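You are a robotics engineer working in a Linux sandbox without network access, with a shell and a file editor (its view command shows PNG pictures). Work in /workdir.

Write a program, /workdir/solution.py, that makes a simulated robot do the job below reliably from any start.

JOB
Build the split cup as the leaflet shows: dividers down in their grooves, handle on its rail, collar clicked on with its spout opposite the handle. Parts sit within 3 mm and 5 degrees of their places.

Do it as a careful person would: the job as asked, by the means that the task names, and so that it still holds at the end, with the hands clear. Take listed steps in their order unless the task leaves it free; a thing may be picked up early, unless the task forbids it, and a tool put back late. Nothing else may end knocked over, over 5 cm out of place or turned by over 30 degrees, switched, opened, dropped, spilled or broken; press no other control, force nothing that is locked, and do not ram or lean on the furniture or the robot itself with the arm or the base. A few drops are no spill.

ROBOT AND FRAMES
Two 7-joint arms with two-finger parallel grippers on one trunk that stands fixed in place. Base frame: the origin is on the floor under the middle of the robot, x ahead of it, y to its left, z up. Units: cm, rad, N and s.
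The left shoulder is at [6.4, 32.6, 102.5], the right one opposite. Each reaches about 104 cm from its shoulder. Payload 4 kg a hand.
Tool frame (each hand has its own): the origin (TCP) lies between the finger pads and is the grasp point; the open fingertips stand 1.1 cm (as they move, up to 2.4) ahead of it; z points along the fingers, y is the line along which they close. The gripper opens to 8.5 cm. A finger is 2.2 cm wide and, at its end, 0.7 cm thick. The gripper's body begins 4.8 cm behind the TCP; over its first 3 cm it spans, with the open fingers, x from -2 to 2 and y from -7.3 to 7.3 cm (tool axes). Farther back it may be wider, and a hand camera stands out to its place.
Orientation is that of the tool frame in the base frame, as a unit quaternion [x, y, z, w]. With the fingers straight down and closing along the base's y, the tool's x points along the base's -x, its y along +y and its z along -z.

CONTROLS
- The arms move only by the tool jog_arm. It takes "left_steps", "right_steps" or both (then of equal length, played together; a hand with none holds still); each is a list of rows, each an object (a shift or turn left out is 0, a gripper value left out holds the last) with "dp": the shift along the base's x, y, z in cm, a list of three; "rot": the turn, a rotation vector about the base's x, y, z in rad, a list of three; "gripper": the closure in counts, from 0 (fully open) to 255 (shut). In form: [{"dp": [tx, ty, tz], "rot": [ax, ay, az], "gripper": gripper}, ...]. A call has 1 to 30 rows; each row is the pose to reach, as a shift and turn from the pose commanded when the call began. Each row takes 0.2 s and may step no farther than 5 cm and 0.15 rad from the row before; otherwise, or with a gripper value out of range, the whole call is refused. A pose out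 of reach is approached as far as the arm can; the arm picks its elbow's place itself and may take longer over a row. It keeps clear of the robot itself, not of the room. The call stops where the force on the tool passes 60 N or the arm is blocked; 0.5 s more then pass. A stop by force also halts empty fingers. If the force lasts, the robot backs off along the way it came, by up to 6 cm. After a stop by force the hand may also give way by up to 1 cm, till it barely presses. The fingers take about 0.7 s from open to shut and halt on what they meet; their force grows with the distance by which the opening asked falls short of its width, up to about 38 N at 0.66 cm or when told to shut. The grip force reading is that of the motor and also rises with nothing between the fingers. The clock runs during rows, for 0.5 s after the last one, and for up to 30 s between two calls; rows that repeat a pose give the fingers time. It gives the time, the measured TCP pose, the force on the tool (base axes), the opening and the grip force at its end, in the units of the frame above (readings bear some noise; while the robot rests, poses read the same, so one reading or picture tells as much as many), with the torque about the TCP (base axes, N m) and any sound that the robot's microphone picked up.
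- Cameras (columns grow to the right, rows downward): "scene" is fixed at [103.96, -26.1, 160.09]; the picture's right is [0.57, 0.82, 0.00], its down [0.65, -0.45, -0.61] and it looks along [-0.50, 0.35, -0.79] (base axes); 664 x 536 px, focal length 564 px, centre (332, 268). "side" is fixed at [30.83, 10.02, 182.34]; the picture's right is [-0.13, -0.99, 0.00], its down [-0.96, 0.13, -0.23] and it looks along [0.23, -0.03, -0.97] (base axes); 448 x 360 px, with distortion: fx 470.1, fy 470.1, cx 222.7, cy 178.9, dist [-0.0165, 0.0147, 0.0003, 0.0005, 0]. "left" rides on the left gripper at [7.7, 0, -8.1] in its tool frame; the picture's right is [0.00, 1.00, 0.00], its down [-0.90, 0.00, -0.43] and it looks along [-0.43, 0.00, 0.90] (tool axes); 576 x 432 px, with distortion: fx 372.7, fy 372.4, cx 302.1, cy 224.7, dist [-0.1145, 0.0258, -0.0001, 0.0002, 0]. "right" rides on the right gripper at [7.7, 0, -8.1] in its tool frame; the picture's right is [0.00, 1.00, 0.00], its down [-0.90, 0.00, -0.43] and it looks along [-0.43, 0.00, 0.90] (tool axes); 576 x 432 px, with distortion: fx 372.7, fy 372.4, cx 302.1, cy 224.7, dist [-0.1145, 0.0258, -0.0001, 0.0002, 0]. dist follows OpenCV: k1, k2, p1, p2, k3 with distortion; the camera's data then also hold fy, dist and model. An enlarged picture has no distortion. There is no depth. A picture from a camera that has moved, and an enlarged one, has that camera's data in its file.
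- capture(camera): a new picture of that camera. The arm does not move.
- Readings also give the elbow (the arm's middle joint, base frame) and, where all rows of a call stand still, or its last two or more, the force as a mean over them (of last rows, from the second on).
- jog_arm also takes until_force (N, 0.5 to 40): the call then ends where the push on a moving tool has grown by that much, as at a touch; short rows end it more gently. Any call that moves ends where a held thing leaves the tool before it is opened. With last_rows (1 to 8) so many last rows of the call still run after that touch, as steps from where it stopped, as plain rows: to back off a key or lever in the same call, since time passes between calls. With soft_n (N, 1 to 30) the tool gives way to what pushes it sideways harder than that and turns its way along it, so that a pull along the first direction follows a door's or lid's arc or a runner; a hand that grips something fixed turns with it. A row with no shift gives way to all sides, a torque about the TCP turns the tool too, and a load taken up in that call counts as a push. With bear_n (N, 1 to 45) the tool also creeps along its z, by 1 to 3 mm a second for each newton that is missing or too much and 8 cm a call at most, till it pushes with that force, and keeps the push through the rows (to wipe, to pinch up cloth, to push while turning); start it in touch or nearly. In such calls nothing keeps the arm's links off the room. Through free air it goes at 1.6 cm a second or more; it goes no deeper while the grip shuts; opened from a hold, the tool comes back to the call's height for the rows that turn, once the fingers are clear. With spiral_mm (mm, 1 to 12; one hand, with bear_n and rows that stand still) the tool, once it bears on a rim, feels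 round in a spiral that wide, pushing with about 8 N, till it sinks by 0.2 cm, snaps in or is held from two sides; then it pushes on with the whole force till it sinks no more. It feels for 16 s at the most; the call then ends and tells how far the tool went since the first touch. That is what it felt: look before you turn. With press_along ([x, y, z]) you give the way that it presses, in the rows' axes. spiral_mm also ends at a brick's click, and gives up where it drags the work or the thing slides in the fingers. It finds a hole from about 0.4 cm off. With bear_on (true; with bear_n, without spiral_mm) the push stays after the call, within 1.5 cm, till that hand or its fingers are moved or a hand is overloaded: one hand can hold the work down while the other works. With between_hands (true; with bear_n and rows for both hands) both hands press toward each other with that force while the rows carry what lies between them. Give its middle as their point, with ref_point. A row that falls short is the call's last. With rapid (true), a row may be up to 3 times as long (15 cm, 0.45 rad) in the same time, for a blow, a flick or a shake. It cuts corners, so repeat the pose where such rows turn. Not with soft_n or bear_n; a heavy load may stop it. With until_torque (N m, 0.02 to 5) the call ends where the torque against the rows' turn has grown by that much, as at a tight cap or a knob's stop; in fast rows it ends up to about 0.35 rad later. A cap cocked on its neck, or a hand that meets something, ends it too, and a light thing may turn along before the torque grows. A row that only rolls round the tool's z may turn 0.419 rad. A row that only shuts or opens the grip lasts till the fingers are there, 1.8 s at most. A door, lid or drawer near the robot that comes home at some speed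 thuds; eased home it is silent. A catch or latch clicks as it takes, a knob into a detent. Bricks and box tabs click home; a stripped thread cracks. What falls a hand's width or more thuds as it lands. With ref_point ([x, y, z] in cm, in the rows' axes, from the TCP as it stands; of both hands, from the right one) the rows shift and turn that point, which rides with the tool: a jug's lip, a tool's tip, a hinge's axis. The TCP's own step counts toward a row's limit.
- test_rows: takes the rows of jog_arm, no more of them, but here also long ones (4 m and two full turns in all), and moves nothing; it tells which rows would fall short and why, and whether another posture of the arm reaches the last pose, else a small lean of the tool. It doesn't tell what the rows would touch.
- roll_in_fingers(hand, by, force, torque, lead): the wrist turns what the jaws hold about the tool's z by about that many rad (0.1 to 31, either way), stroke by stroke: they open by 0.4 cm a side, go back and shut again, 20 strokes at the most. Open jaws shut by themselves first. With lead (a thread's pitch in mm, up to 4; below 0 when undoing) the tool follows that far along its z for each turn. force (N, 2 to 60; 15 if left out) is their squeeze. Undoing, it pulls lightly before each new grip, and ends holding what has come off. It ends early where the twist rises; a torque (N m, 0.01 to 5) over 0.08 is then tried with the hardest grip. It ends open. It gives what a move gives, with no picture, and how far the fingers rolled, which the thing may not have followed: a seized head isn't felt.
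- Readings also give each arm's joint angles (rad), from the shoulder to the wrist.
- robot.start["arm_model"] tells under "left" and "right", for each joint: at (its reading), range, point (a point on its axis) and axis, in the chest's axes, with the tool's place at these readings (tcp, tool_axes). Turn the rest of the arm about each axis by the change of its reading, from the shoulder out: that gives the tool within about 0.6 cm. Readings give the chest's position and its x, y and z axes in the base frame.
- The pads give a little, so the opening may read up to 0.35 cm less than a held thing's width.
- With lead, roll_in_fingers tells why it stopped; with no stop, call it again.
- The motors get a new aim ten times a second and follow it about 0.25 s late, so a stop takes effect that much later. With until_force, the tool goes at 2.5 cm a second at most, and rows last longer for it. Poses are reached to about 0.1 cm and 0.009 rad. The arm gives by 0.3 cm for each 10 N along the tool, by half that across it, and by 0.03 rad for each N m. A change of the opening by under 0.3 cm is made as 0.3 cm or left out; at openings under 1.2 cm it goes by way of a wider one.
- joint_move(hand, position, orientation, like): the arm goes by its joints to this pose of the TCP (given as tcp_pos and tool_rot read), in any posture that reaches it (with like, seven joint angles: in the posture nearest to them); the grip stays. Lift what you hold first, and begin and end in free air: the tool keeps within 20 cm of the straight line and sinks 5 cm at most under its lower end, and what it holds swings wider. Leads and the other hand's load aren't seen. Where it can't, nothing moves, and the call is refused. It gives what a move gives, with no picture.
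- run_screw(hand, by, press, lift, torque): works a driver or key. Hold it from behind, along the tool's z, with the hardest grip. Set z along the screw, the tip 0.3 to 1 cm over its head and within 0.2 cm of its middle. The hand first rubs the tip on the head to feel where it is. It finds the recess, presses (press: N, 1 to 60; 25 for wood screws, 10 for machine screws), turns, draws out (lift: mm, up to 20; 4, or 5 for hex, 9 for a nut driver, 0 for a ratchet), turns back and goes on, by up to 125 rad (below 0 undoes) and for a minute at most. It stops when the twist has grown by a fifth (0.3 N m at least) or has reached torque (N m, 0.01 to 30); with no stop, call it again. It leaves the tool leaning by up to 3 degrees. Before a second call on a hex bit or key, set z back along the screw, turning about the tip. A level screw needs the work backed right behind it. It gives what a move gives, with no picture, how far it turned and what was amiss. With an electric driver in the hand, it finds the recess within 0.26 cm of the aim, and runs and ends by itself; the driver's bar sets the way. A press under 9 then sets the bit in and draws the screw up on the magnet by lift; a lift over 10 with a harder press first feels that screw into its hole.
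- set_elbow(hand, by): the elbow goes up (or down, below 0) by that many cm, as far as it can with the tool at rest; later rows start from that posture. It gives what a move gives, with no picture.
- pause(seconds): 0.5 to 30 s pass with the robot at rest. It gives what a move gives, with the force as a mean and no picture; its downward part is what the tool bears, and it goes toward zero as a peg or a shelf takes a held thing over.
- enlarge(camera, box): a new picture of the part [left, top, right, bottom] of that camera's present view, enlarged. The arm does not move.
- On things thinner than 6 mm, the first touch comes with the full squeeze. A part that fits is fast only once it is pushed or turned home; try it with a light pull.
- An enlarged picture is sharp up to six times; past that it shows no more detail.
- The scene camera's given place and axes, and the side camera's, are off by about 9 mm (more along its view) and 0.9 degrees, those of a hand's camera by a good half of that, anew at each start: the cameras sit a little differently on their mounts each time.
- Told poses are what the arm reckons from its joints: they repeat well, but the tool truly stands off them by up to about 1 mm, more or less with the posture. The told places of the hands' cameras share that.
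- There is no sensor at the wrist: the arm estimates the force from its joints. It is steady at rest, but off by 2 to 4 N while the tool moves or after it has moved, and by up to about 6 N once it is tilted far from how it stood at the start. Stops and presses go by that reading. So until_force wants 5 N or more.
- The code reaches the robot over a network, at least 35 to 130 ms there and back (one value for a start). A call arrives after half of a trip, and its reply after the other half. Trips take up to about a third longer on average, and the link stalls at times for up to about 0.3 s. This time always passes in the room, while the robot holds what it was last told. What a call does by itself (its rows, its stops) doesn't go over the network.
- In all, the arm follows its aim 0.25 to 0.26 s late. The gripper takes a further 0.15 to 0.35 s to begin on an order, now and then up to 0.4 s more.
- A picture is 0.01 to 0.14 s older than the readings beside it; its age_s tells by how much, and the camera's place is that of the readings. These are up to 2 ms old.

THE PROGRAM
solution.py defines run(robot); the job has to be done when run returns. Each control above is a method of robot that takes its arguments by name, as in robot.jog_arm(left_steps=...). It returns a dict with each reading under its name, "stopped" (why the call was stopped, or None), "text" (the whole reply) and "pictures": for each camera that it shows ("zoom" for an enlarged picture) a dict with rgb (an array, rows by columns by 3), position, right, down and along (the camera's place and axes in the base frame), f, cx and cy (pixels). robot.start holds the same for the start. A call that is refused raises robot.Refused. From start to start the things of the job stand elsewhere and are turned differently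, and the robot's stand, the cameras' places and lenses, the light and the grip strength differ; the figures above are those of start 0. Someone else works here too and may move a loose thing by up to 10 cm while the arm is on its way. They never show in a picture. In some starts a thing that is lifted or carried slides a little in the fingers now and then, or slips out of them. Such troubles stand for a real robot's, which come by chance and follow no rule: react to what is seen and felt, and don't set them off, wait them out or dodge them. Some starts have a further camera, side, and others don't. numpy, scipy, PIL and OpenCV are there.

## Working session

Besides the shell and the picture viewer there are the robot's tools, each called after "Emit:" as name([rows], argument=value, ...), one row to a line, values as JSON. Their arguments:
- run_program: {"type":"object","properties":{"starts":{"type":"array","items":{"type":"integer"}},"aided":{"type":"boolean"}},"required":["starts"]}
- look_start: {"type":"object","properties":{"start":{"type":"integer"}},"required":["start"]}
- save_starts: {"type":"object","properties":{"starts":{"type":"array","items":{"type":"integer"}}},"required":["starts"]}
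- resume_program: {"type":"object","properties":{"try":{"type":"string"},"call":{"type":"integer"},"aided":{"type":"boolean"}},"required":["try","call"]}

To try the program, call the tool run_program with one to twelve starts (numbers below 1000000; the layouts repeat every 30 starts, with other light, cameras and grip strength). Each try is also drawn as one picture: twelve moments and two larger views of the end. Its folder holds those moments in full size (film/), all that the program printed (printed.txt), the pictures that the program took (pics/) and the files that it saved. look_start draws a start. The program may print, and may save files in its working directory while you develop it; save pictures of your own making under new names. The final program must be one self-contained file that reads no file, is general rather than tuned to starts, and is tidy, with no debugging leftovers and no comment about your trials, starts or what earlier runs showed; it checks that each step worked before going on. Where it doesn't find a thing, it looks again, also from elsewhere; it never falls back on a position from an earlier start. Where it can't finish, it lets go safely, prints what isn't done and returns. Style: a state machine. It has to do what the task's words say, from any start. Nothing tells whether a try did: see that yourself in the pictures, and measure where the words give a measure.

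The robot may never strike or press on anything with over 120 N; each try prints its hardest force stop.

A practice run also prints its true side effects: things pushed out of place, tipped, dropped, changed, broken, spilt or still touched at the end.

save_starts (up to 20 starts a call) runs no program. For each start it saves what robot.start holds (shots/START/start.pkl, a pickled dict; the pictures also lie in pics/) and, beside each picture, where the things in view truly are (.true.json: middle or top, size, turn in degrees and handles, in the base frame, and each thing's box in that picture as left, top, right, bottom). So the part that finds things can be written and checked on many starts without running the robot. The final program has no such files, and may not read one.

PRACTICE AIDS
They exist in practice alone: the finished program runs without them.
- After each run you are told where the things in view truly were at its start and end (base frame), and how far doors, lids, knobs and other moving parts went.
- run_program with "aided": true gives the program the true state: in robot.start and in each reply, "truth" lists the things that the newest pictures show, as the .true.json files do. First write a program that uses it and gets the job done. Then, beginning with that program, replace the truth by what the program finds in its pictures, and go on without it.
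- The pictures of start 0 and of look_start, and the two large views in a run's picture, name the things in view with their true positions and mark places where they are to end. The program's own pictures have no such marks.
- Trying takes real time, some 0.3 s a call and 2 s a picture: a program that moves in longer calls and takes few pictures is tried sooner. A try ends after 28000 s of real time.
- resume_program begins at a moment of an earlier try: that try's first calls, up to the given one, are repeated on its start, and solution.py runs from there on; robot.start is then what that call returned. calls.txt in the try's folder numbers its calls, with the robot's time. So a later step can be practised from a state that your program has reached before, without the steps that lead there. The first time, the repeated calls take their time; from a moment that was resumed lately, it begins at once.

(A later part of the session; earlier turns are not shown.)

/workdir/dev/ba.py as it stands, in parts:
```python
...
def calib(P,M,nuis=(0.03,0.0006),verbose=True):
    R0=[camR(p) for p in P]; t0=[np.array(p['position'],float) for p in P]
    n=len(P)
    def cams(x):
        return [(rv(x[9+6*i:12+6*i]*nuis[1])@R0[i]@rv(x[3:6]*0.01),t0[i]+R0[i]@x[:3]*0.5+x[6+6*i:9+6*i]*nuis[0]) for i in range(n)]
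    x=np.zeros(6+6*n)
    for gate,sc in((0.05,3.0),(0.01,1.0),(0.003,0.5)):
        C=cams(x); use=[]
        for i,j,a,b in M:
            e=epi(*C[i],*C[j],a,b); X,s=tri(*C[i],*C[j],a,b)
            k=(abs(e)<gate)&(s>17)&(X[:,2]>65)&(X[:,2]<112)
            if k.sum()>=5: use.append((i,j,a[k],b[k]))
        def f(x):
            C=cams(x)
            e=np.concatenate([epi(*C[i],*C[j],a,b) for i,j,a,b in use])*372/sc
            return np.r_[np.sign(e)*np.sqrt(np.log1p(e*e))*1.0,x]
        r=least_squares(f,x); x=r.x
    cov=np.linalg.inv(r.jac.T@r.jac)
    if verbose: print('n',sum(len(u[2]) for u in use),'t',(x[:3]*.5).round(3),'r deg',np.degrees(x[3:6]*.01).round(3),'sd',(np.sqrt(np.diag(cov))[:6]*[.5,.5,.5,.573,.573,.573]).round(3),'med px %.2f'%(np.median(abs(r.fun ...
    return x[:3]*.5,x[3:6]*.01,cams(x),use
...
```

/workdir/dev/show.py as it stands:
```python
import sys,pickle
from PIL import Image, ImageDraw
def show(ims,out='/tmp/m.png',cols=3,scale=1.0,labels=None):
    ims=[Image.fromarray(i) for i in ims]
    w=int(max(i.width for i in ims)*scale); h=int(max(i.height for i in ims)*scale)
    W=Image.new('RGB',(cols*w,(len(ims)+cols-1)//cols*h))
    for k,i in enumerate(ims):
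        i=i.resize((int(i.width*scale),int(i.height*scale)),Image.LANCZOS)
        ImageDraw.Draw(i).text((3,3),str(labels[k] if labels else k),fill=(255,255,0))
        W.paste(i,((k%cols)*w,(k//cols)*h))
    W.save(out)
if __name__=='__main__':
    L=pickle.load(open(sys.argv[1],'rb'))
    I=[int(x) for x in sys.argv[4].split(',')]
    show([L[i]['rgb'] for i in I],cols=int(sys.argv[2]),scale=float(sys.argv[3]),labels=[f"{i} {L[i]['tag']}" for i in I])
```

View /tmp/m.png

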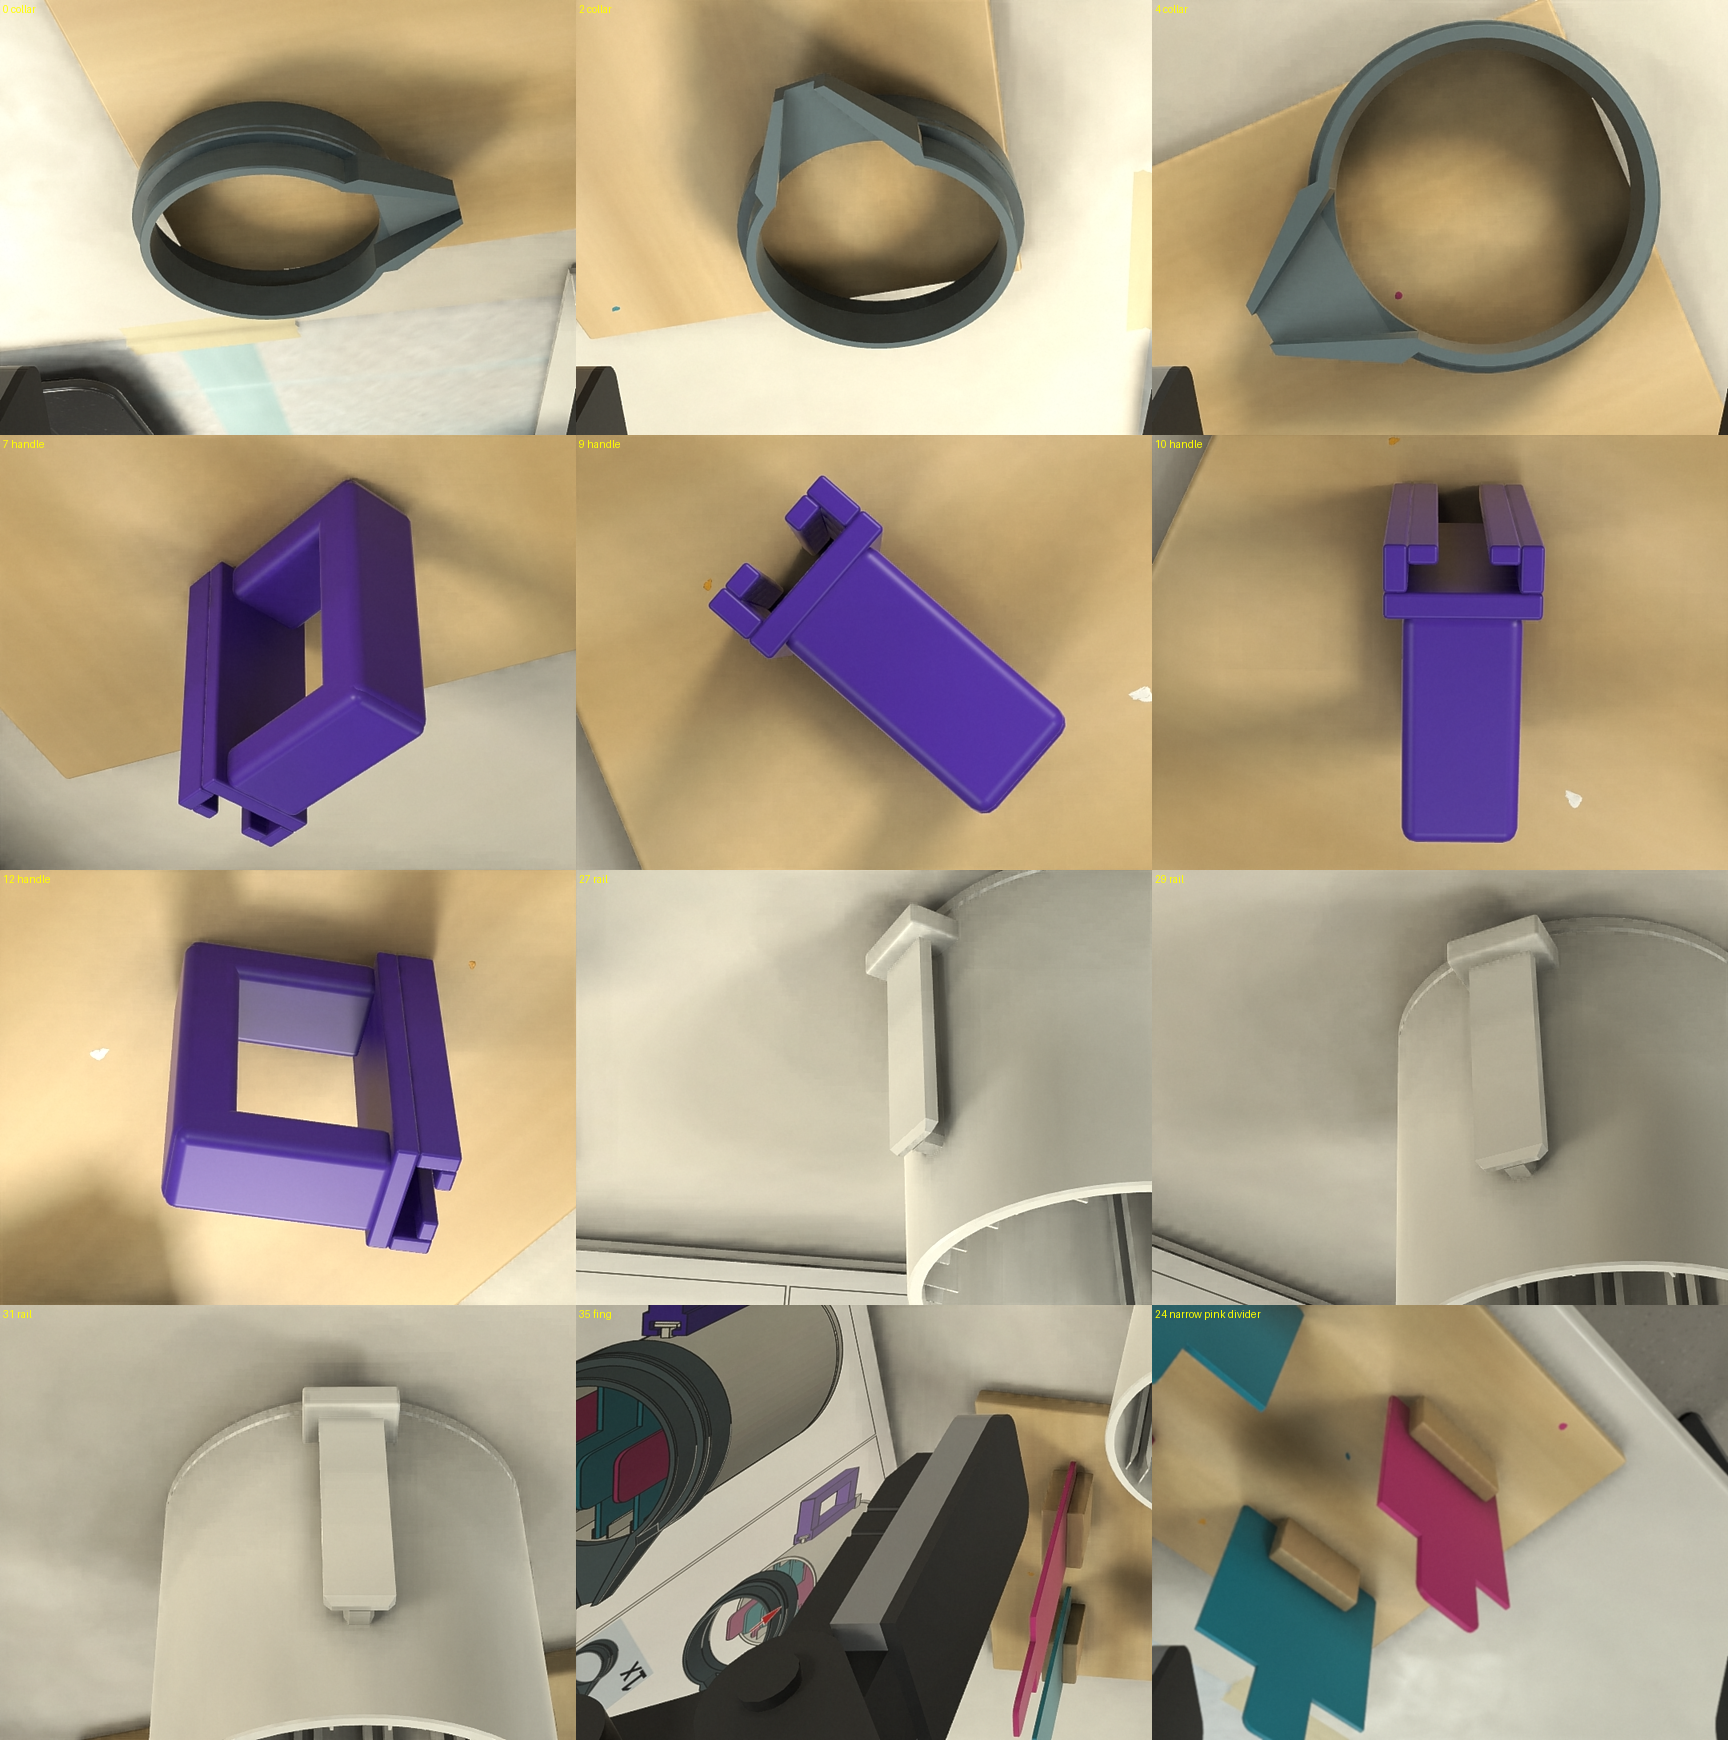

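```bash
mkdir -p /workdir/src; cd /workdir; cat > src/a_geom.py <<'E'
import itertools
import math

import cv2
import numpy as np
from scipy import ndimage
from scipy.spatial import ConvexHull
from scipy.spatial.transform import Rotation

# ---------------------------------------------------------------- poses

rad = math.radians
UP = np.array([0.0, 0.0, 1.0])


def unit(v):
    return v / max(np.linalg.norm(v), 1e-12)


def wrap(angle):
    return (angle + math.pi) % (2 * math.pi) - math.pi


def rotvec(matrix):
    return Rotation.from_matrix(matrix[:3, :3]).as_rotvec()


def pose(position=(0, 0, 0), turn=(0, 0, 0)):
    """4x4 pose from a position and a rotation vector."""
    result = np.eye(4)
    result[:3, :3] = Rotation.from_rotvec(np.array(turn, float)).as_matrix()
    result[:3, 3] = position
    return result


def spin(x=0.0, y=0.0, z=0.0):
    return pose(turn=(x, y, z))


def shift(x=0.0, y=0.0, z=0.0):
    return pose((x, y, z))


def inverse(frame):
    return np.linalg.inv(frame)


def apply(frame, points):
    return np.asarray(points, float) @ frame[:3, :3].T + frame[:3, 3]


def heading_of(v):
    return math.atan2(v[1], v[0])


def toward(angle):
    return np.array([math.cos(angle), math.sin(angle), 0.0])


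def angle_between(a, b):
    return math.atan2(np.linalg.norm(np.cross(a, b)), np.dot(a, b))


def swing(a, b):
    """Rotation vector of the shortest turn from direction a to direction b."""
    return unit(np.cross(a, b)) * angle_between(a, b)


def tool_down(position, heading, pitch=0.0):
    """Fingers down, the camera facing `heading`; pitch swings the fingers that way."""
    return pose(position, (0, 0, heading)) @ spin(y=math.pi - pitch)


E
cat > src/b_shape.py <<'E'
# ---------------------------------------------------------------- shapes

class Shape:
    """A thing as convex solids, which hide what lies behind them, and sampled edges."""

    def __init__(self, channel=(0.33, 0.34, 0.33), outline_only=False):
        self.channel = np.array(channel, np.float32)
        self.outline_only = outline_only
        self.solids = []
        self.planes = np.zeros((0, 8, 4))
        self.points = np.zeros((0, 3))
        self.tangents = np.zeros((0, 3))
        self.radii = np.zeros(0)
        self.groups = np.zeros(0, int)

    def solid(self, corners):
        corners = np.array(corners, float)
        planes = np.unique(ConvexHull(corners).equations.round(6), axis=0)
        self.solids.append(corners)
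        self.planes = np.concatenate([self.planes, np.resize(planes, (1, 8, 4))])

    def box(self, xs, ys, zs):
        self.solid(list(itertools.product(xs, ys, zs)))

    def tube(self, radii, zs, start=0.0, end=2 * math.pi, pieces=24):
        for a, b in itertools.pairwise(np.linspace(start, end, pieces + 1)):
            self.solid([toward(t) * r + UP * z for t in (a, b) for r in radii for z in zs])

    def samples(self, points, tangents, radius, group):
        self.points = np.vstack([self.points, points])
        self.tangents = np.vstack([self.tangents, np.broadcast_to(tangents, points.shape)])
        self.radii = np.r_[self.radii, np.full(len(points), radius)]
        self.groups = np.r_[self.groups, np.full(len(points), group)]

    def line(self, a, b, count, radius=0.0, group=0):
        """A straight edge; `radius` is that of its rounding, about the line from a to b."""
        a, b = np.array(a, float), np.array(b, float)
        share = (np.arange(count)[:, None] + 1) / (count + 1)
        self.samples(a + (b - a) * share, unit(b - a), radius, group)

    def arc(self, r, z, count, start=0.0, end=2 * math.pi, group=0):
        t = start + (end - start) * (np.arange(count) + 0.5) / count
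        self.samples(np.c_[r * np.cos(t), r * np.sin(t), np.full(count, z)],
                     np.c_[-np.sin(t), np.cos(t), np.zeros(count)], 0.0, group)

    def prism(self, outline, along, counts, radius=0.0):
        """The edges of a closed outline swept by the vector `along`."""
        outline = np.array(outline, float)
        for a, b, count in zip(outline, np.roll(outline, -1, 0), counts):
            self.line(a, b, count, radius)
            self.line(a + along, b + along, count, radius)
            self.line(a, a + along, round(np.linalg.norm(along) * 2.5), radius)

    def crossed(self, eye, points, until):
        """Whether each ray from eye to its point, up to that share of its length, meets a solid."""
        normals, offsets = self.planes[..., :3].reshape(-1, 3), self.planes[..., 3].ravel()
        start = normals @ eye + offsets
        rate = (points - eye) @ normals.T
        rate[np.abs(rate) < 1e-9] = 1e-9
        cut = -start / rate
        grid = (len(points), len(self.planes), 8)
        enter = np.where(rate < 0, cut, 0.0).reshape(grid).max(2)
        leave = np.where(rate > 0, cut, np.inf).reshape(grid).min(2)
        return (enter < np.minimum(leave, np.reshape(until, (-1, 1)))).any(1)


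E
cat > src/d_fit.py <<'E'
# ---------------------------------------------------------------- pictures and model fitting

class View:
    """An undistorted picture with its camera's told pose and the bodies that may hide things."""

    def __init__(self, picture, mount, blockers=()):
        axes = np.stack([picture["right"], picture["down"], picture["along"]], 1)
        self.told = pose(picture["position"], rotvec(axes))
        self.rgb = np.asarray(picture["rgb"], np.float32)
        self.f = picture["f"]
        self.centre = np.array([picture["cx"], picture["cy"]]) - 0.5
        self.mount = mount
        self.blockers = list(blockers)
        self.layers = {}

    @property
    def camera(self):
        return self.told @ self.mount.error

    def pixels(self, local):
        return self.centre + self.f * local[..., :2] / np.maximum(local[..., 2:], 0.1)

    def project(self, points):
        return self.pixels(apply(inverse(self.camera), points))

    def ray(self, pixel):
        return unit(self.camera[:3, :3] @ np.r_[(pixel - self.centre) / self.f, 1.0])

    def inside(self, pixels, margin=3):
        size = np.array(self.rgb.shape[1::-1])
        return ((pixels > margin) & (pixels < size - 1 - margin)).all(-1)

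    def layer(self, channel, blur):
        key = (tuple(channel), blur)
        if key not in self.layers:
            self.layers[key] = cv2.GaussianBlur(self.rgb @ channel, (0, 0), blur)
        return self.layers[key]

    def unblocked(self, points):
        clear = np.ones(len(points), bool)
        for shape, frame in self.blockers:
            back = inverse(frame)
            clear &= ~shape.crossed(apply(back, self.camera[:3, 3]), apply(back, points), 0.995)
        return clear


class Mount:
    """How a camera truly sits relative to its told pose."""

    def __init__(self):
        self.error = np.eye(4)


def lookup(image, pixels):
    pixels = pixels.astype(np.float32)
    return cv2.remap(image, pixels[..., 0], pixels[..., 1], cv2.INTER_LINEAR,
                     borderMode=cv2.BORDER_REPLICATE)


def visible_edges(shape, frame, view, groups=None):
    """Edge samples in sight: their points (shape frame), picture normals and indices.

    On an outline the normal points away from the thing.
    """
    local = inverse(view.camera) @ frame
    eye = inverse(local)[:3, 3]
    index = np.arange(len(shape.points))
    if groups is not None:
        index = index[np.isin(shape.groups, groups)]
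    points, tangents, radii = shape.points[index], shape.tangents[index], shape.radii[index]
    reach = np.linalg.norm(points - eye, axis=1)
    across = np.cross((points - eye) / reach[:, None], tangents)
    openness = np.linalg.norm(across, axis=1)
    across /= np.maximum(openness, 1e-6)[:, None]
    keep = (openness > 0.15) & view.inside(view.pixels(apply(local, points)))
    if shape.outline_only:
        aside = across * (radii + 0.03)[:, None]
        plus, minus = shape.crossed(eye, points + aside, 9), shape.crossed(eye, points - aside, 9)
        keep &= plus != minus
        across[plus] *= -1
        points = points + across * radii[:, None]
    else:
        keep &= ~(shape.crossed(eye, points + across * 0.03, 1 - 0.15 / reach)
                  & shape.crossed(eye, points - across * 0.03, 1 - 0.15 / reach))
    keep &= view.unblocked(apply(frame, points))
    points, tangents, across = points[keep], tangents[keep], across[keep]
    here = view.pixels(apply(local, points))
    along = view.pixels(apply(local, points + 0.01 * tangents)) - here
    normals = along[:, ::-1] * [1, -1] / np.linalg.norm(along, axis=1, keepdims=True)
    outward = view.pixels(apply(local, points + 0.01 * across)) - here
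    normals *= np.where((normals * outward).sum(1) < 0, -1, 1)[:, None]
    return points, normals, index[keep]


def edge_profiles(shape, view, pixels, normals, reach, blur):
    """Edge strength at whole-pixel steps from -reach to reach along each normal."""
    steps = np.arange(-reach - 1, reach + 2)[None, :, None]
    line = pixels[:, None] + normals[:, None] * steps
    along = (normals[:, ::-1] * [1, -1])[:, None] * max(1.5, blur)
    image = view.layer(shape.channel, blur)
    values = sum(lookup(image, line + k * along) for k in (-1, 0, 1)) / 3
    fall = (values[:, :-2] - values[:, 2:]) * blur
    return np.maximum(fall, 0) if shape.outline_only else np.abs(fall)


class Matches:
    """For each edge sample seen in a view, the strongest picture edges within `span` cm."""

    def __init__(self, shape, frame, view, span, groups):
        self.view = view
        self.points, self.normals, self.index = visible_edges(shape, frame, view, groups)
        self.scale = view.f / np.linalg.norm(frame[:3, 3] - view.camera[:3, 3])
        if len(self.points) == 0:
            return
        reach = max(4, round(span * self.scale))
        pixels = view.project(apply(frame, self.points))
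        strength = edge_profiles(shape, view, pixels, self.normals, reach, 1.0 if reach < 12 else 1.6)
        before, middle, after = strength[:, :-2], strength[:, 1:-1], strength[:, 2:]
        floor = 6.0 if shape.outline_only else 1.5
        peaks = np.where((middle >= before) & (middle > after) & (middle > floor), middle, 0)
        exact = np.arange(1 - reach, reach) + 0.5 * (before - after) / np.minimum(
            before - 2 * middle + after, -1e-6)
        best = np.argsort(-peaks, 1)[:, :3]
        peaks = np.take_along_axis(peaks, best, 1)
        self.targets = (pixels * self.normals).sum(1)[:, None] + np.take_along_axis(exact, best, 1)
        self.targets[peaks == 0] = 1e6
        self.trust = peaks / (peaks[:, :1] + floor)

    def misses(self, local, width):
        """Distance in pixels from each sample to its likeliest edge, and a weight for it."""
        miss = (self.view.pixels(local) * self.normals).sum(1)[:, None] - self.targets
        weight = self.trust / (1 + (miss / width) ** 2) ** 2
        pick = weight.argmax(1)[:, None]
        return np.take_along_axis(miss, pick, 1)[:, 0], np.take_along_axis(weight, pick, 1)[:, 0]


FREE = (3.0, 3.0, 3.0, 0.5, 0.5, 0.5)
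UPRIGHT = (3.0, 3.0, 3.0, 1e-4, 1e-4, 0.5)
TOLD_SPREAD = (0.025, 0.025, 0.025, 5e-4, 5e-4, 5e-4)
MOUNT_SPREAD = (0.5, 0.5, 0.5, 0.008, 0.008, 0.008)


def fit(shape, views, guess, spread=FREE, spans=(0.8, 0.4, 0.2, 0.1), groups=None, mount=None):
    """Pose of the shape that lays its edges on those in the pictures, and the share that agree.

    `spread` is how far the pose may differ from the guess, in the shape's axes. Each picture's
    told pose has a little play. With `mount`, that camera's mounting error is fitted too.
    """
    frame, agreement = guess.copy(), 0.0
    firmness = np.r_[spread, MOUNT_SPREAD, np.tile(TOLD_SPREAD, len(views))] ** -2.0
    play = np.zeros((len(views), 6))
    for span in spans:
        found = [Matches(shape, frame, view, span, groups) for view in views]
        for narrowing in (0.7, 0.5, 0.35, 0.25, 0.25):
            drift = inverse(guess) @ frame
            error = mount.error if mount else np.eye(4)
            state = np.r_[drift[:3, 3], rotvec(drift), error[:3, 3], rotvec(error), play.ravel()]
            matrix, slope = np.diag(firmness), firmness * state
            agreeing = seen = 0
            for k, match in enumerate(found):
                if len(match.points) == 0:
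                    continue
                to_camera = inverse(match.view.camera @ pose(play[k, :3], play[k, 3:])) @ frame
                local = apply(to_camera, match.points)
                miss, weight = match.misses(local, max(1.2, narrowing * span * match.scale))
                agreeing += (np.abs(miss) < max(1.3, 0.04 * match.scale)).sum()
                seen += len(miss)
                by_point = np.c_[match.normals, -(match.normals * local[:, :2]).sum(1) / local[:, 2]]
                by_point *= match.view.f / local[:, 2:]
                by_shift = by_point @ to_camera[:3, :3]
                by_camera = -np.c_[by_point, np.cross(local, by_point)]
                rows = np.zeros((len(miss), len(state)))
                rows[:, :6] = np.c_[by_shift, np.cross(match.points, by_shift)]
                rows[:, 6:12] = by_camera * (match.view.mount is mount)
                rows[:, 12 + 6 * k:18 + 6 * k] = by_camera
                matrix += rows.T @ (rows * weight[:, None])
                slope += rows.T @ (miss * weight)
            step = -np.linalg.solve(matrix, slope)
            frame = frame @ pose(step[:3], step[3:6])
            play += step[12:].reshape(-1, 6)
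            if mount:
                mount.error = mount.error @ pose(step[6:9], step[9:12])
            agreement = agreeing / max(seen, 25 * len(views))
    return frame, agreement


def edge_score(shape, frame, views, groups=None, blur=1.0):
    """Mean edge strength under the visible edges of the shape at this pose."""
    values = [np.zeros(1)]
    for view in views:
        points, normals, _ = visible_edges(shape, frame, view, groups)
        if len(points):
            pixels = view.project(apply(frame, points))
            values.append(np.sqrt(edge_profiles(shape, view, pixels, normals, 0, blur)[:, 0]))
    return np.concatenate(values).mean()


E
cat > dev/lib.py <<'E'
import sys,pickle,glob,time
sys.path.insert(0,'/workdir/dev')
for _f in sorted(glob.glob('/workdir/src/[a-e]_*.py')): exec(compile(open(_f).read(),_f,'exec'))
from show import show
np.set_printoptions(suppress=True,precision=3,linewidth=170)
def overlay(view,items,scale=1,groups=None):
    im=cv2.resize(view.rgb.astype(np.uint8),None,fx=scale,fy=scale,interpolation=cv2.INTER_CUBIC)
    for shape,frame in items:
        p,n,i=visible_edges(shape,frame,view,groups)
        for q in (view.project(apply(frame,p))+0.5)*scale-0.5:
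            cv2.circle(im,(int(round(q[0]*16)),int(round(q[1]*16))),14,(255,0,0) if not shape.outline_only else (0,255,0),-1,cv2.LINE_AA,4)
    return im
def rectify(view,frame,z,half=6,res=60,centre=(0,0)):
    g=np.arange(-half*res,half*res)/res
    X,Y=np.meshgrid(g+centre[0],-g+centre[1]); P=np.stack([X,Y,np.full_like(X,z)],-1)
    return lookup(view.rgb,view.project(apply(frame,P))).astype(np.uint8)
def desc(T): return f"{T[:3,3].round(3)} yaw {math.degrees(heading_of(T[:3,0])):.2f} tilt {math.degrees(angle_between(T[:3,2],UP)):.2f}"
def mdesc(m): return f"t {m.error[:3,3].round(3)} r {np.degrees(rotvec(m.error)).round(3)}"
E
cat > /tmp/t.py <<'E'
exec(open('/workdir/dev/lib.py').read())
def rim(ri=4.2,ro=4.5):
    s=Shape(); s.tube((ri,ro),(0,8.5)); s.arc(ri,8.5,90); s.arc(ro,8.5,90); return s
for run,tag,c,y in (('007_start0','cupz',(65.1,11.1),-109),('008_start27','cup',(60.9,16.9),-179)):
    L=pickle.load(open(f'/workdir/runs/{run}/log.pkl','rb'))
    m=Mount(); V=[View(p,m) for p in L if p['tag']==tag]
    T0=pose((c[0],c[1],76),(0,0,rad(y)))@shift(-.55)
    T,a=fit(rim(),V,T0,UPRIGHT,spans=(1.5,1,.6,.3,.2,.1),mount=m); print(desc(T0),desc(T),a,mdesc(m))
    for v in V:
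        print(desc(fit(rim(),[v],T,UPRIGHT,spans=(.2,.1))[0]),end=' ')
        M=Matches(rim(),T,v,.1,None); miss,w=M.misses(apply(inverse(v.camera)@T,M.points),2)
        rr=np.hypot(*M.points[:,:2].T); o=np.sign(((v.project(apply(T,M.points*[1.01,1.01,1]))-v.project(apply(T,M.points)))*M.normals).sum(1))
        print([round(float(np.median((-miss*o)[(abs(rr-r)<.01)&(abs(miss)<3)])/M.scale),3) for r in(4.2,4.5)])
ims=[rectify(V[3],T,8.0,5,70),overlay(V[0],[(rim(),T)],1.5)]
show(ims,cols=2)
E
python3 /tmp/t.py
```

```text
[65.279 11.62  76.   ] yaw -109.00 tilt 0.00 [65.246 11.644 73.832] yaw -110.84 tilt 0.00 0.23425925925925925 t [-0.189  0.165  0.015] r [-0.508  0.     0.036]
[65.171 11.671 73.795] yaw -110.93 tilt 0.00 [-0.014, -0.024]
[65.281 11.707 73.691] yaw -110.69 tilt 0.00 [0.02, -0.018]
[65.247 11.724 73.851] yaw -110.49 tilt 0.00 [0.007, 0.009]
[65.226 11.625 73.805] yaw -110.95 tilt 0.00 [0.005, 0.011]
[65.261 11.671 73.918] yaw -110.84 tilt 0.00 [0.012, 0.014]
[65.261 11.627 73.839] yaw -110.55 tilt 0.00 [0.002, -0.005]
[61.45 16.91 76.  ] yaw -179.00 tilt 0.00 [61.519 16.871 76.09 ] yaw -164.23 tilt 0.00 0.33240740740740743 t [ 0.222  0.382 -0.048] r [ 0.189 -0.823  0.086]
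[62.018 17.033 75.612] yaw -162.39 tilt 0.00 [0.004, -0.011]
[61.46  17.055 75.89 ] yaw -162.23 tilt 0.00 [0.039, 0.013]
[61.418 16.839 76.161] yaw -156.60 tilt 0.00 [0.029, 0.019]
[61.51  16.859 76.322] yaw -164.17 tilt 0.00 [0.044, 0.026]
[61.486 16.652 75.864] yaw -172.39 tilt 0.00 [0.038, 0.035]
[61.533 16.984 76.289] yaw -165.91 tilt 0.00 [0.012, -0.012]
```

View /tmp/m.png

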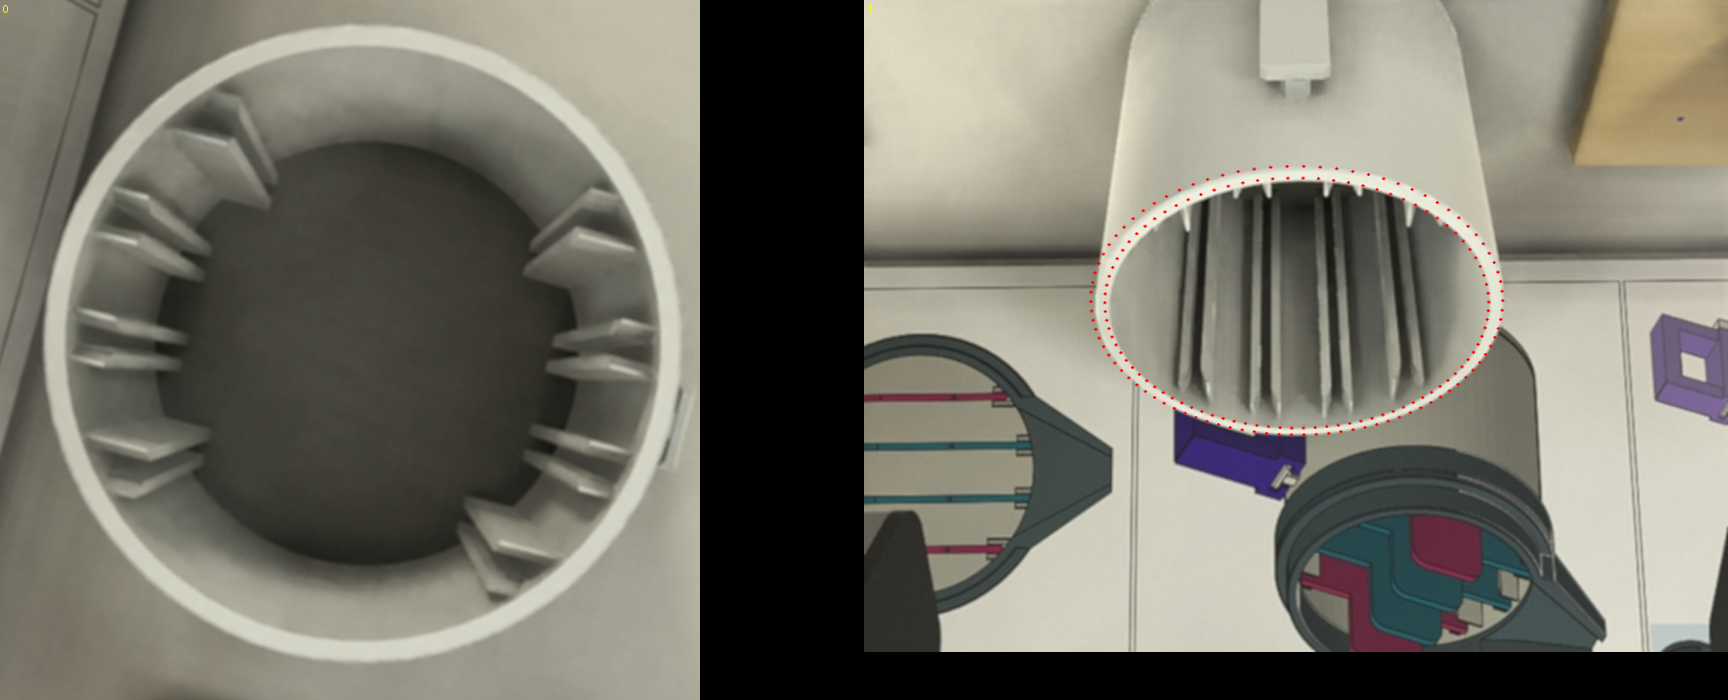

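```bash
cd /workdir; python3 - <<'E'
import re
p='src/b_shape.py'; s=open(p).read()
s=s.replace('''        self.radii = np.zeros(0)
''','''        self.dark_sides = np.zeros((0, 3))
        self.radii = np.zeros(0)
''')
s=s.replace('''    def samples(self, points, tangents, radius, group):
''','''    def samples(self, points, tangents, dark_sides, radius, group):
''')
s=s.replace('''        self.radii = np.r_[self.radii,''','''        self.dark_sides = np.vstack([self.dark_sides, np.broadcast_to(dark_sides, points.shape)])
        self.radii = np.r_[self.radii,''')
s=s.replace('''    def line(self, a, b, count, radius=0.0, group=0):''','''    def line(self, a, b, count, radius=0.0, group=0, dark_side=(0, 0, 0)):''')
s=s.replace("unit(b - a), radius, group)","unit(b - a), dark_side, radius, group)")
s=s.replace('''    def arc(self, r, z, count, start=0.0, end=2 * math.pi, group=0):
        t = start + (end - start) * (np.arange(count) + 0.5) / count
        self.samples(np.c_[r * np.cos(t), r * np.sin(t), np.full(count, z)],
                     np.c_[-np.sin(t), np.cos(t), np.zeros(count)], 0.0, group)
''','''    def arc(self, r, z, count, start=0.0, end=2 * math.pi, group=0, dark_side=0):
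        """A round edge; dark_side is 1 where it is darker outside, -1 inside, 0 either."""
        t = start + (end - start) * (np.arange(count) + 0.5) / count
        radial = np.c_[np.cos(t), np.sin(t), np.zeros(count)]
        self.samples(radial * r + UP * z, np.cross(UP, radial), radial * dark_side, 0.0, group)
''')
open(p,'w').write(s)
p='src/d_fit.py'; s=open(p).read()
s=s.replace('''        self.mount = mount
''','''        self.mount = mount
        self.play = np.zeros(6)
''')
s=s.replace("return self.told @ self.mount.error","return self.told @ self.mount.error @ pose(self.play[:3], self.play[3:])")
s=s.replace('''    """Edge samples in sight: their points (shape frame), picture normals and indices.

    On an outline the normal points away from the thing.
    """''','''    """Edge samples in sight: their points (shape frame), picture normals and whether signed.

    A signed normal points to the darker side, or on an outline away from the thing.
    """''')
s=s.replace('''        points = points + across * radii[:, None]
    else:
''','''        points = points + across * radii[:, None]
        signed = np.ones(len(points), bool)
    else:
        side = (across * shape.dark_sides[index]).sum(1)
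        across[side < 0] *= -1
        signed = side != 0
''')
s=s.replace("return points, normals, index[keep]","return points, normals, signed[keep]")
s=s.replace("def edge_profiles(shape, view, pixels, normals, reach, blur):","def edge_profiles(shape, view, pixels, normals, signed, reach, blur):")
s=s.replace("return np.maximum(fall, 0) if shape.outline_only else np.abs(fall)","return np.where(signed[:, None], np.maximum(fall, 0), np.abs(fall))")
s=s.replace("self.points, self.normals, self.index =","self.points, self.normals, signed =")
s=s.replace("strength = edge_profiles(shape, view, pixels, self.normals, reach, 1.0 if reach < 12 else 1.6)","blur = 1.0 if reach < 12 else 1.6\n        strength = edge_profiles(shape, view, pixels, self.normals, signed, reach, blur)")
s=s.replace("points, normals, _ = visible_edges","points, normals, signed = visible_edges")
s=s.replace("values.append(np.sqrt(edge_profiles(shape, view, pixels, normals, 0, blur)[:, 0]))","strength = edge_profiles(shape, view, pixels, normals, signed, 0, blur)\n            values.append(np.sqrt(strength[:, 0]))")
s=s.replace('''    firmness = np.r_[spread, MOUNT_SPREAD, np.tile(TOLD_SPREAD, len(views))] ** -2.0
    play = np.zeros((len(views), 6))
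    for span in spans:
''','''    for span in spans:
        slack = 30 if mount and span > 0.3 else 1
        told = np.tile(TOLD_SPREAD * np.repeat([slack, 1], 3), len(views))
        firmness = np.r_[spread, MOUNT_SPREAD, told] ** -2.0
''')
s=s.replace('''            state = np.r_[drift[:3, 3], rotvec(drift), error[:3, 3], rotvec(error), play.ravel()]
''','''            state = np.concatenate([drift[:3, 3], rotvec(drift), error[:3, 3], rotvec(error)]
                                   + [view.play for view in views])
''')
s=s.replace("inverse(match.view.camera @ pose(play[k, :3], play[k, 3:])) @ frame","inverse(match.view.camera) @ frame")
s=s.replace('''            play += step[12:].reshape(-1, 6)
''','''            for view, change in zip(views, step[12:].reshape(-1, 6)):
                view.play = view.play + change
''')
s=s.replace('''    return frame, agreement
''','''    for view in views:
        view.last_play = view.play
        view.play = np.zeros(6)
    return frame, agreement
''')
open(p,'w').write(s)
E
cat >> dev/lib.py <<'E'
from scipy.optimize import least_squares
def refine(build,params,sets,names=None,spans=(0.15,0.1,0.07),prior=0.15,groups=None):
    """sets: list of dict(views,T,spread,mount). Joint fit of model parameters, poses and mounts."""
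    names=names or list(params); x0=np.array([params[n] for n in names]); x=x0.copy()
    for span in spans:
        sh=build(**{**params,**dict(zip(names,x))})
        dP=np.stack([(build(**{**params,**dict(zip(names,x+1e-3*np.eye(len(x))[k]))}).points-sh.points)/1e-3 for k in range(len(x))],-1)
        H=np.eye(len(x))/prior**2; g=(x-x0)/prior**2; ag=[]
        for S in sets:
            S['T'],a=fit(sh,S['views'],S['T'],S['spread'],spans=(span,),mount=S.get('mount'),groups=groups); ag.append(round(float(a),2))
            nv=len(S['views']); n=12+6*nv+len(x)
            A=np.diag(np.r_[np.r_[S['spread'],MOUNT_SPREAD if S.get('mount') else [1e-5]*6,np.tile(TOLD_SPREAD,nv)]**-2.0,np.zeros(len(x))]); b=np.zeros(n)
            for k,v in enumerate(S['views']):
                v.play=v.last_play
                M=Matches(sh,S['T'],v,span,groups); tc=inverse(v.camera)@S['T']; v.play=np.zeros(6)
                if len(M.points)==0: continue
                idx=np.linalg.norm(M.points[:,None]-sh.points[None],axis=2).argmin(1)
                local=apply(tc,M.points); miss,w=M.misses(local,max(1.2,.3*span*M.scale))
                bp=np.c_[M.normals,-(M.normals*local[:,:2]).sum(1)/local[:,2]]*v.f/local[:,2:]
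                bs=bp@tc[:3,:3]; bc=-np.c_[bp,np.cross(local,bp)]
                J=np.zeros((len(miss),n)); J[:,:6]=np.c_[bs,np.cross(M.points,bs)]; J[:,6:12]=bc; J[:,12+6*k:18+6*k]=bc
                J[:,-len(x):]=np.einsum('ij,ijk->ik',bs,dP[idx])
                A+=J.T@(J*w[:,None]); b[-len(x):]+=J[:,-len(x):].T@(miss*w)
            m=n-len(x); H+=A[m:,m:]-A[m:,:m]@np.linalg.solve(A[:m,:m],A[:m,m:]); g+=b[m:]
        x=x-np.clip(np.linalg.solve(H,g),-.08,.08)
    sd=np.sqrt(np.diag(np.linalg.inv(H)))
    print(ag,' '.join(f'{n}={v:.3f}({s:.3f})' for n,v,s in zip(names,x,sd)))
    return {**params,**dict(zip(names,map(float,x)))}
E
cat > dev/geo_cup.py <<'E'
exec(open('/workdir/dev/lib.py').read())
def cup(ri=4.15,ro=4.45,y1=.9,y2=2.7,g=.19,w=.13,x1=3.45,x2=2.65,x3=2.35,zt=8.0,zc=7.6,tip=.04,hx0=5.0,hx1=5.3,hy=.6,hz=5.9,sx=5.6,sy=.9,sz0=.5,sz1=1.0):
    s=Shape(); s.tube((ri,ro),(0,8.5)); s.arc(ri,8.5,90,dark_side=-1); s.arc(ro,8.5,90,group=1,dark_side=1)
    for sgx,sgy in itertools.product((1,-1),(1,-1)):
        for yc,xe,side in((y1,x1,-1),(y1,x1,1),(y2,x2,-1),(y2,x3,1)):
            a=yc+side*g; b=yc+side*(g+w); xw=math.sqrt(4.15**2-round(b,1)**2)-.05
            m=np.array([sgx,sgy,1])
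            s.solid(np.array([(x,y,z) for x in(xe,xw+.05) for y,z in((a,.3),(b,.3),(a,zc),(b,zt))])*m)
            s.line(m*(xe,a,2.5),m*(xe,a,zc),7,group=2); s.line(m*(xe,b,2.5),m*(xe,b,zt),7,group=2)
            s.line(m*(xe,b,zt),m*(xw,b,zt),3,group=2)
    s.box((hx0,hx1),(-hy,hy),(sz1,hz)); s.box((4.4,hx0),(-.22,.22),(sz1,hz)); s.box((4.4,sx),(-sy,sy),(sz0,sz1))
    for y in(-1,1):
        for x in(hx0,hx1): s.line((x,y*hy,sz1),(x,y*hy,hz),12,group=3)
        for z in(sz0,sz1): s.line((4.5,y*sy,z),(sx,y*sy,z),3,group=3)
        s.line((sx,y*sy,sz0),(sx,y*sy,sz1),2,group=3)
    for z in(sz0,sz1): s.line((sx,-sy,z),(sx,sy,z),6,group=3)
    s.line((hx1,-hy,hz),(hx1,hy,hz),4,group=3)
    return s
import inspect
def defaults(f): return {k:v.default for k,v in inspect.signature(f).parameters.items()}
if __name__=='__main__':
    par=defaults(cup); sets=[]
    for run,tag,c,y in (('007_start0','cupz',(65.1,11.1),-109),('008_start27','cup',(60.9,16.9),-179)):
        L=pickle.load(open(f'/workdir/runs/{run}/log.pkl','rb'))
        m=Mount(); V=[View(p,m) for p in L if p['tag']==tag]
        T0=pose((c[0],c[1],76),(0,0,rad(y)))@shift(-.55)
        sp=(1,1,.003,1e-4,1e-4,1e-4)
        T,a=fit(cup(),V,T0,sp,spans=(1.5,1,.6,.4,.3,.2,.1),mount=m,groups=[0]); print(desc(T0),desc(T),a,mdesc(m))
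        sets.append(dict(views=V,T=T,spread=sp,mount=m))
    par=refine(cup,par,sets,['ri','ro'],groups=[0,1],spans=(.15,.1,.1,.1))
    for S in sets:
        print(desc(S['T']),mdesc(S['mount'])); print(np.array([v.last_play for v in S['views']])*[1,1,1,57,57,57])
    pickle.dump([(S['T'],S['mount'].error) for S in sets],open('/tmp/cupsets.pkl','wb'))
    sh=cup(**par)
    show([rectify(V[3],S['T'],8.0,2.2,160,(2.8,1.8)),overlay(V[0],[(sh,S['T'])],1.6)],cols=2)
E
python3 dev/geo_cup.py
```

```text
[65.279 11.62  76.   ] yaw -109.00 tilt 0.00 [65.28  11.656 76.   ] yaw -109.00 tilt 0.00 1.0 t [-0.039 -0.135  1.102] r [-0.305 -0.092 -0.035]
[61.45 16.91 76.  ] yaw -179.00 tilt 0.00 [61.472 16.871 76.   ] yaw -179.00 tilt 0.00 0.9962962962962963 t [-0.3    0.27   0.029] r [0.209 0.236 0.359]
[0.75, 0.89] ri=4.138(0.032) ro=4.432(0.034)
[65.273 11.654 76.   ] yaw -109.00 tilt 0.00 t [-0.054 -0.163  0.798] r [-0.398 -0.057 -0.014]
[[ 0.015  0.016 -0.001 -0.009  0.005 -0.001]
 [ 0.002 -0.018  0.009  0.011  0.001 -0.   ]
 [-0.007 -0.005 -0.002  0.001 -0.003  0.   ]
 [ 0.008 -0.003  0.004  0.004  0.005  0.001]
 [-0.016  0.009 -0.012 -0.008 -0.008 -0.   ]
 [-0.002  0.     0.004 -0.    -0.001  0.   ]]
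[61.476 16.864 76.001] yaw -179.00 tilt 0.00 t [-0.302  0.24  -0.301] r [0.105 0.226 0.374]
[[ 0.002 -0.011 -0.007  0.008  0.002  0.001]
 [-0.014  0.003  0.006 -0.003 -0.008 -0.001]
 [-0.    -0.01   0.021  0.006  0.001  0.   ]
 [-0.003  0.008  0.005 -0.004 -0.002  0.   ]
 [ 0.016  0.006 -0.    -0.005  0.008  0.   ]
 [-0.002  0.004 -0.025 -0.001 -0.001  0.   ]]
```

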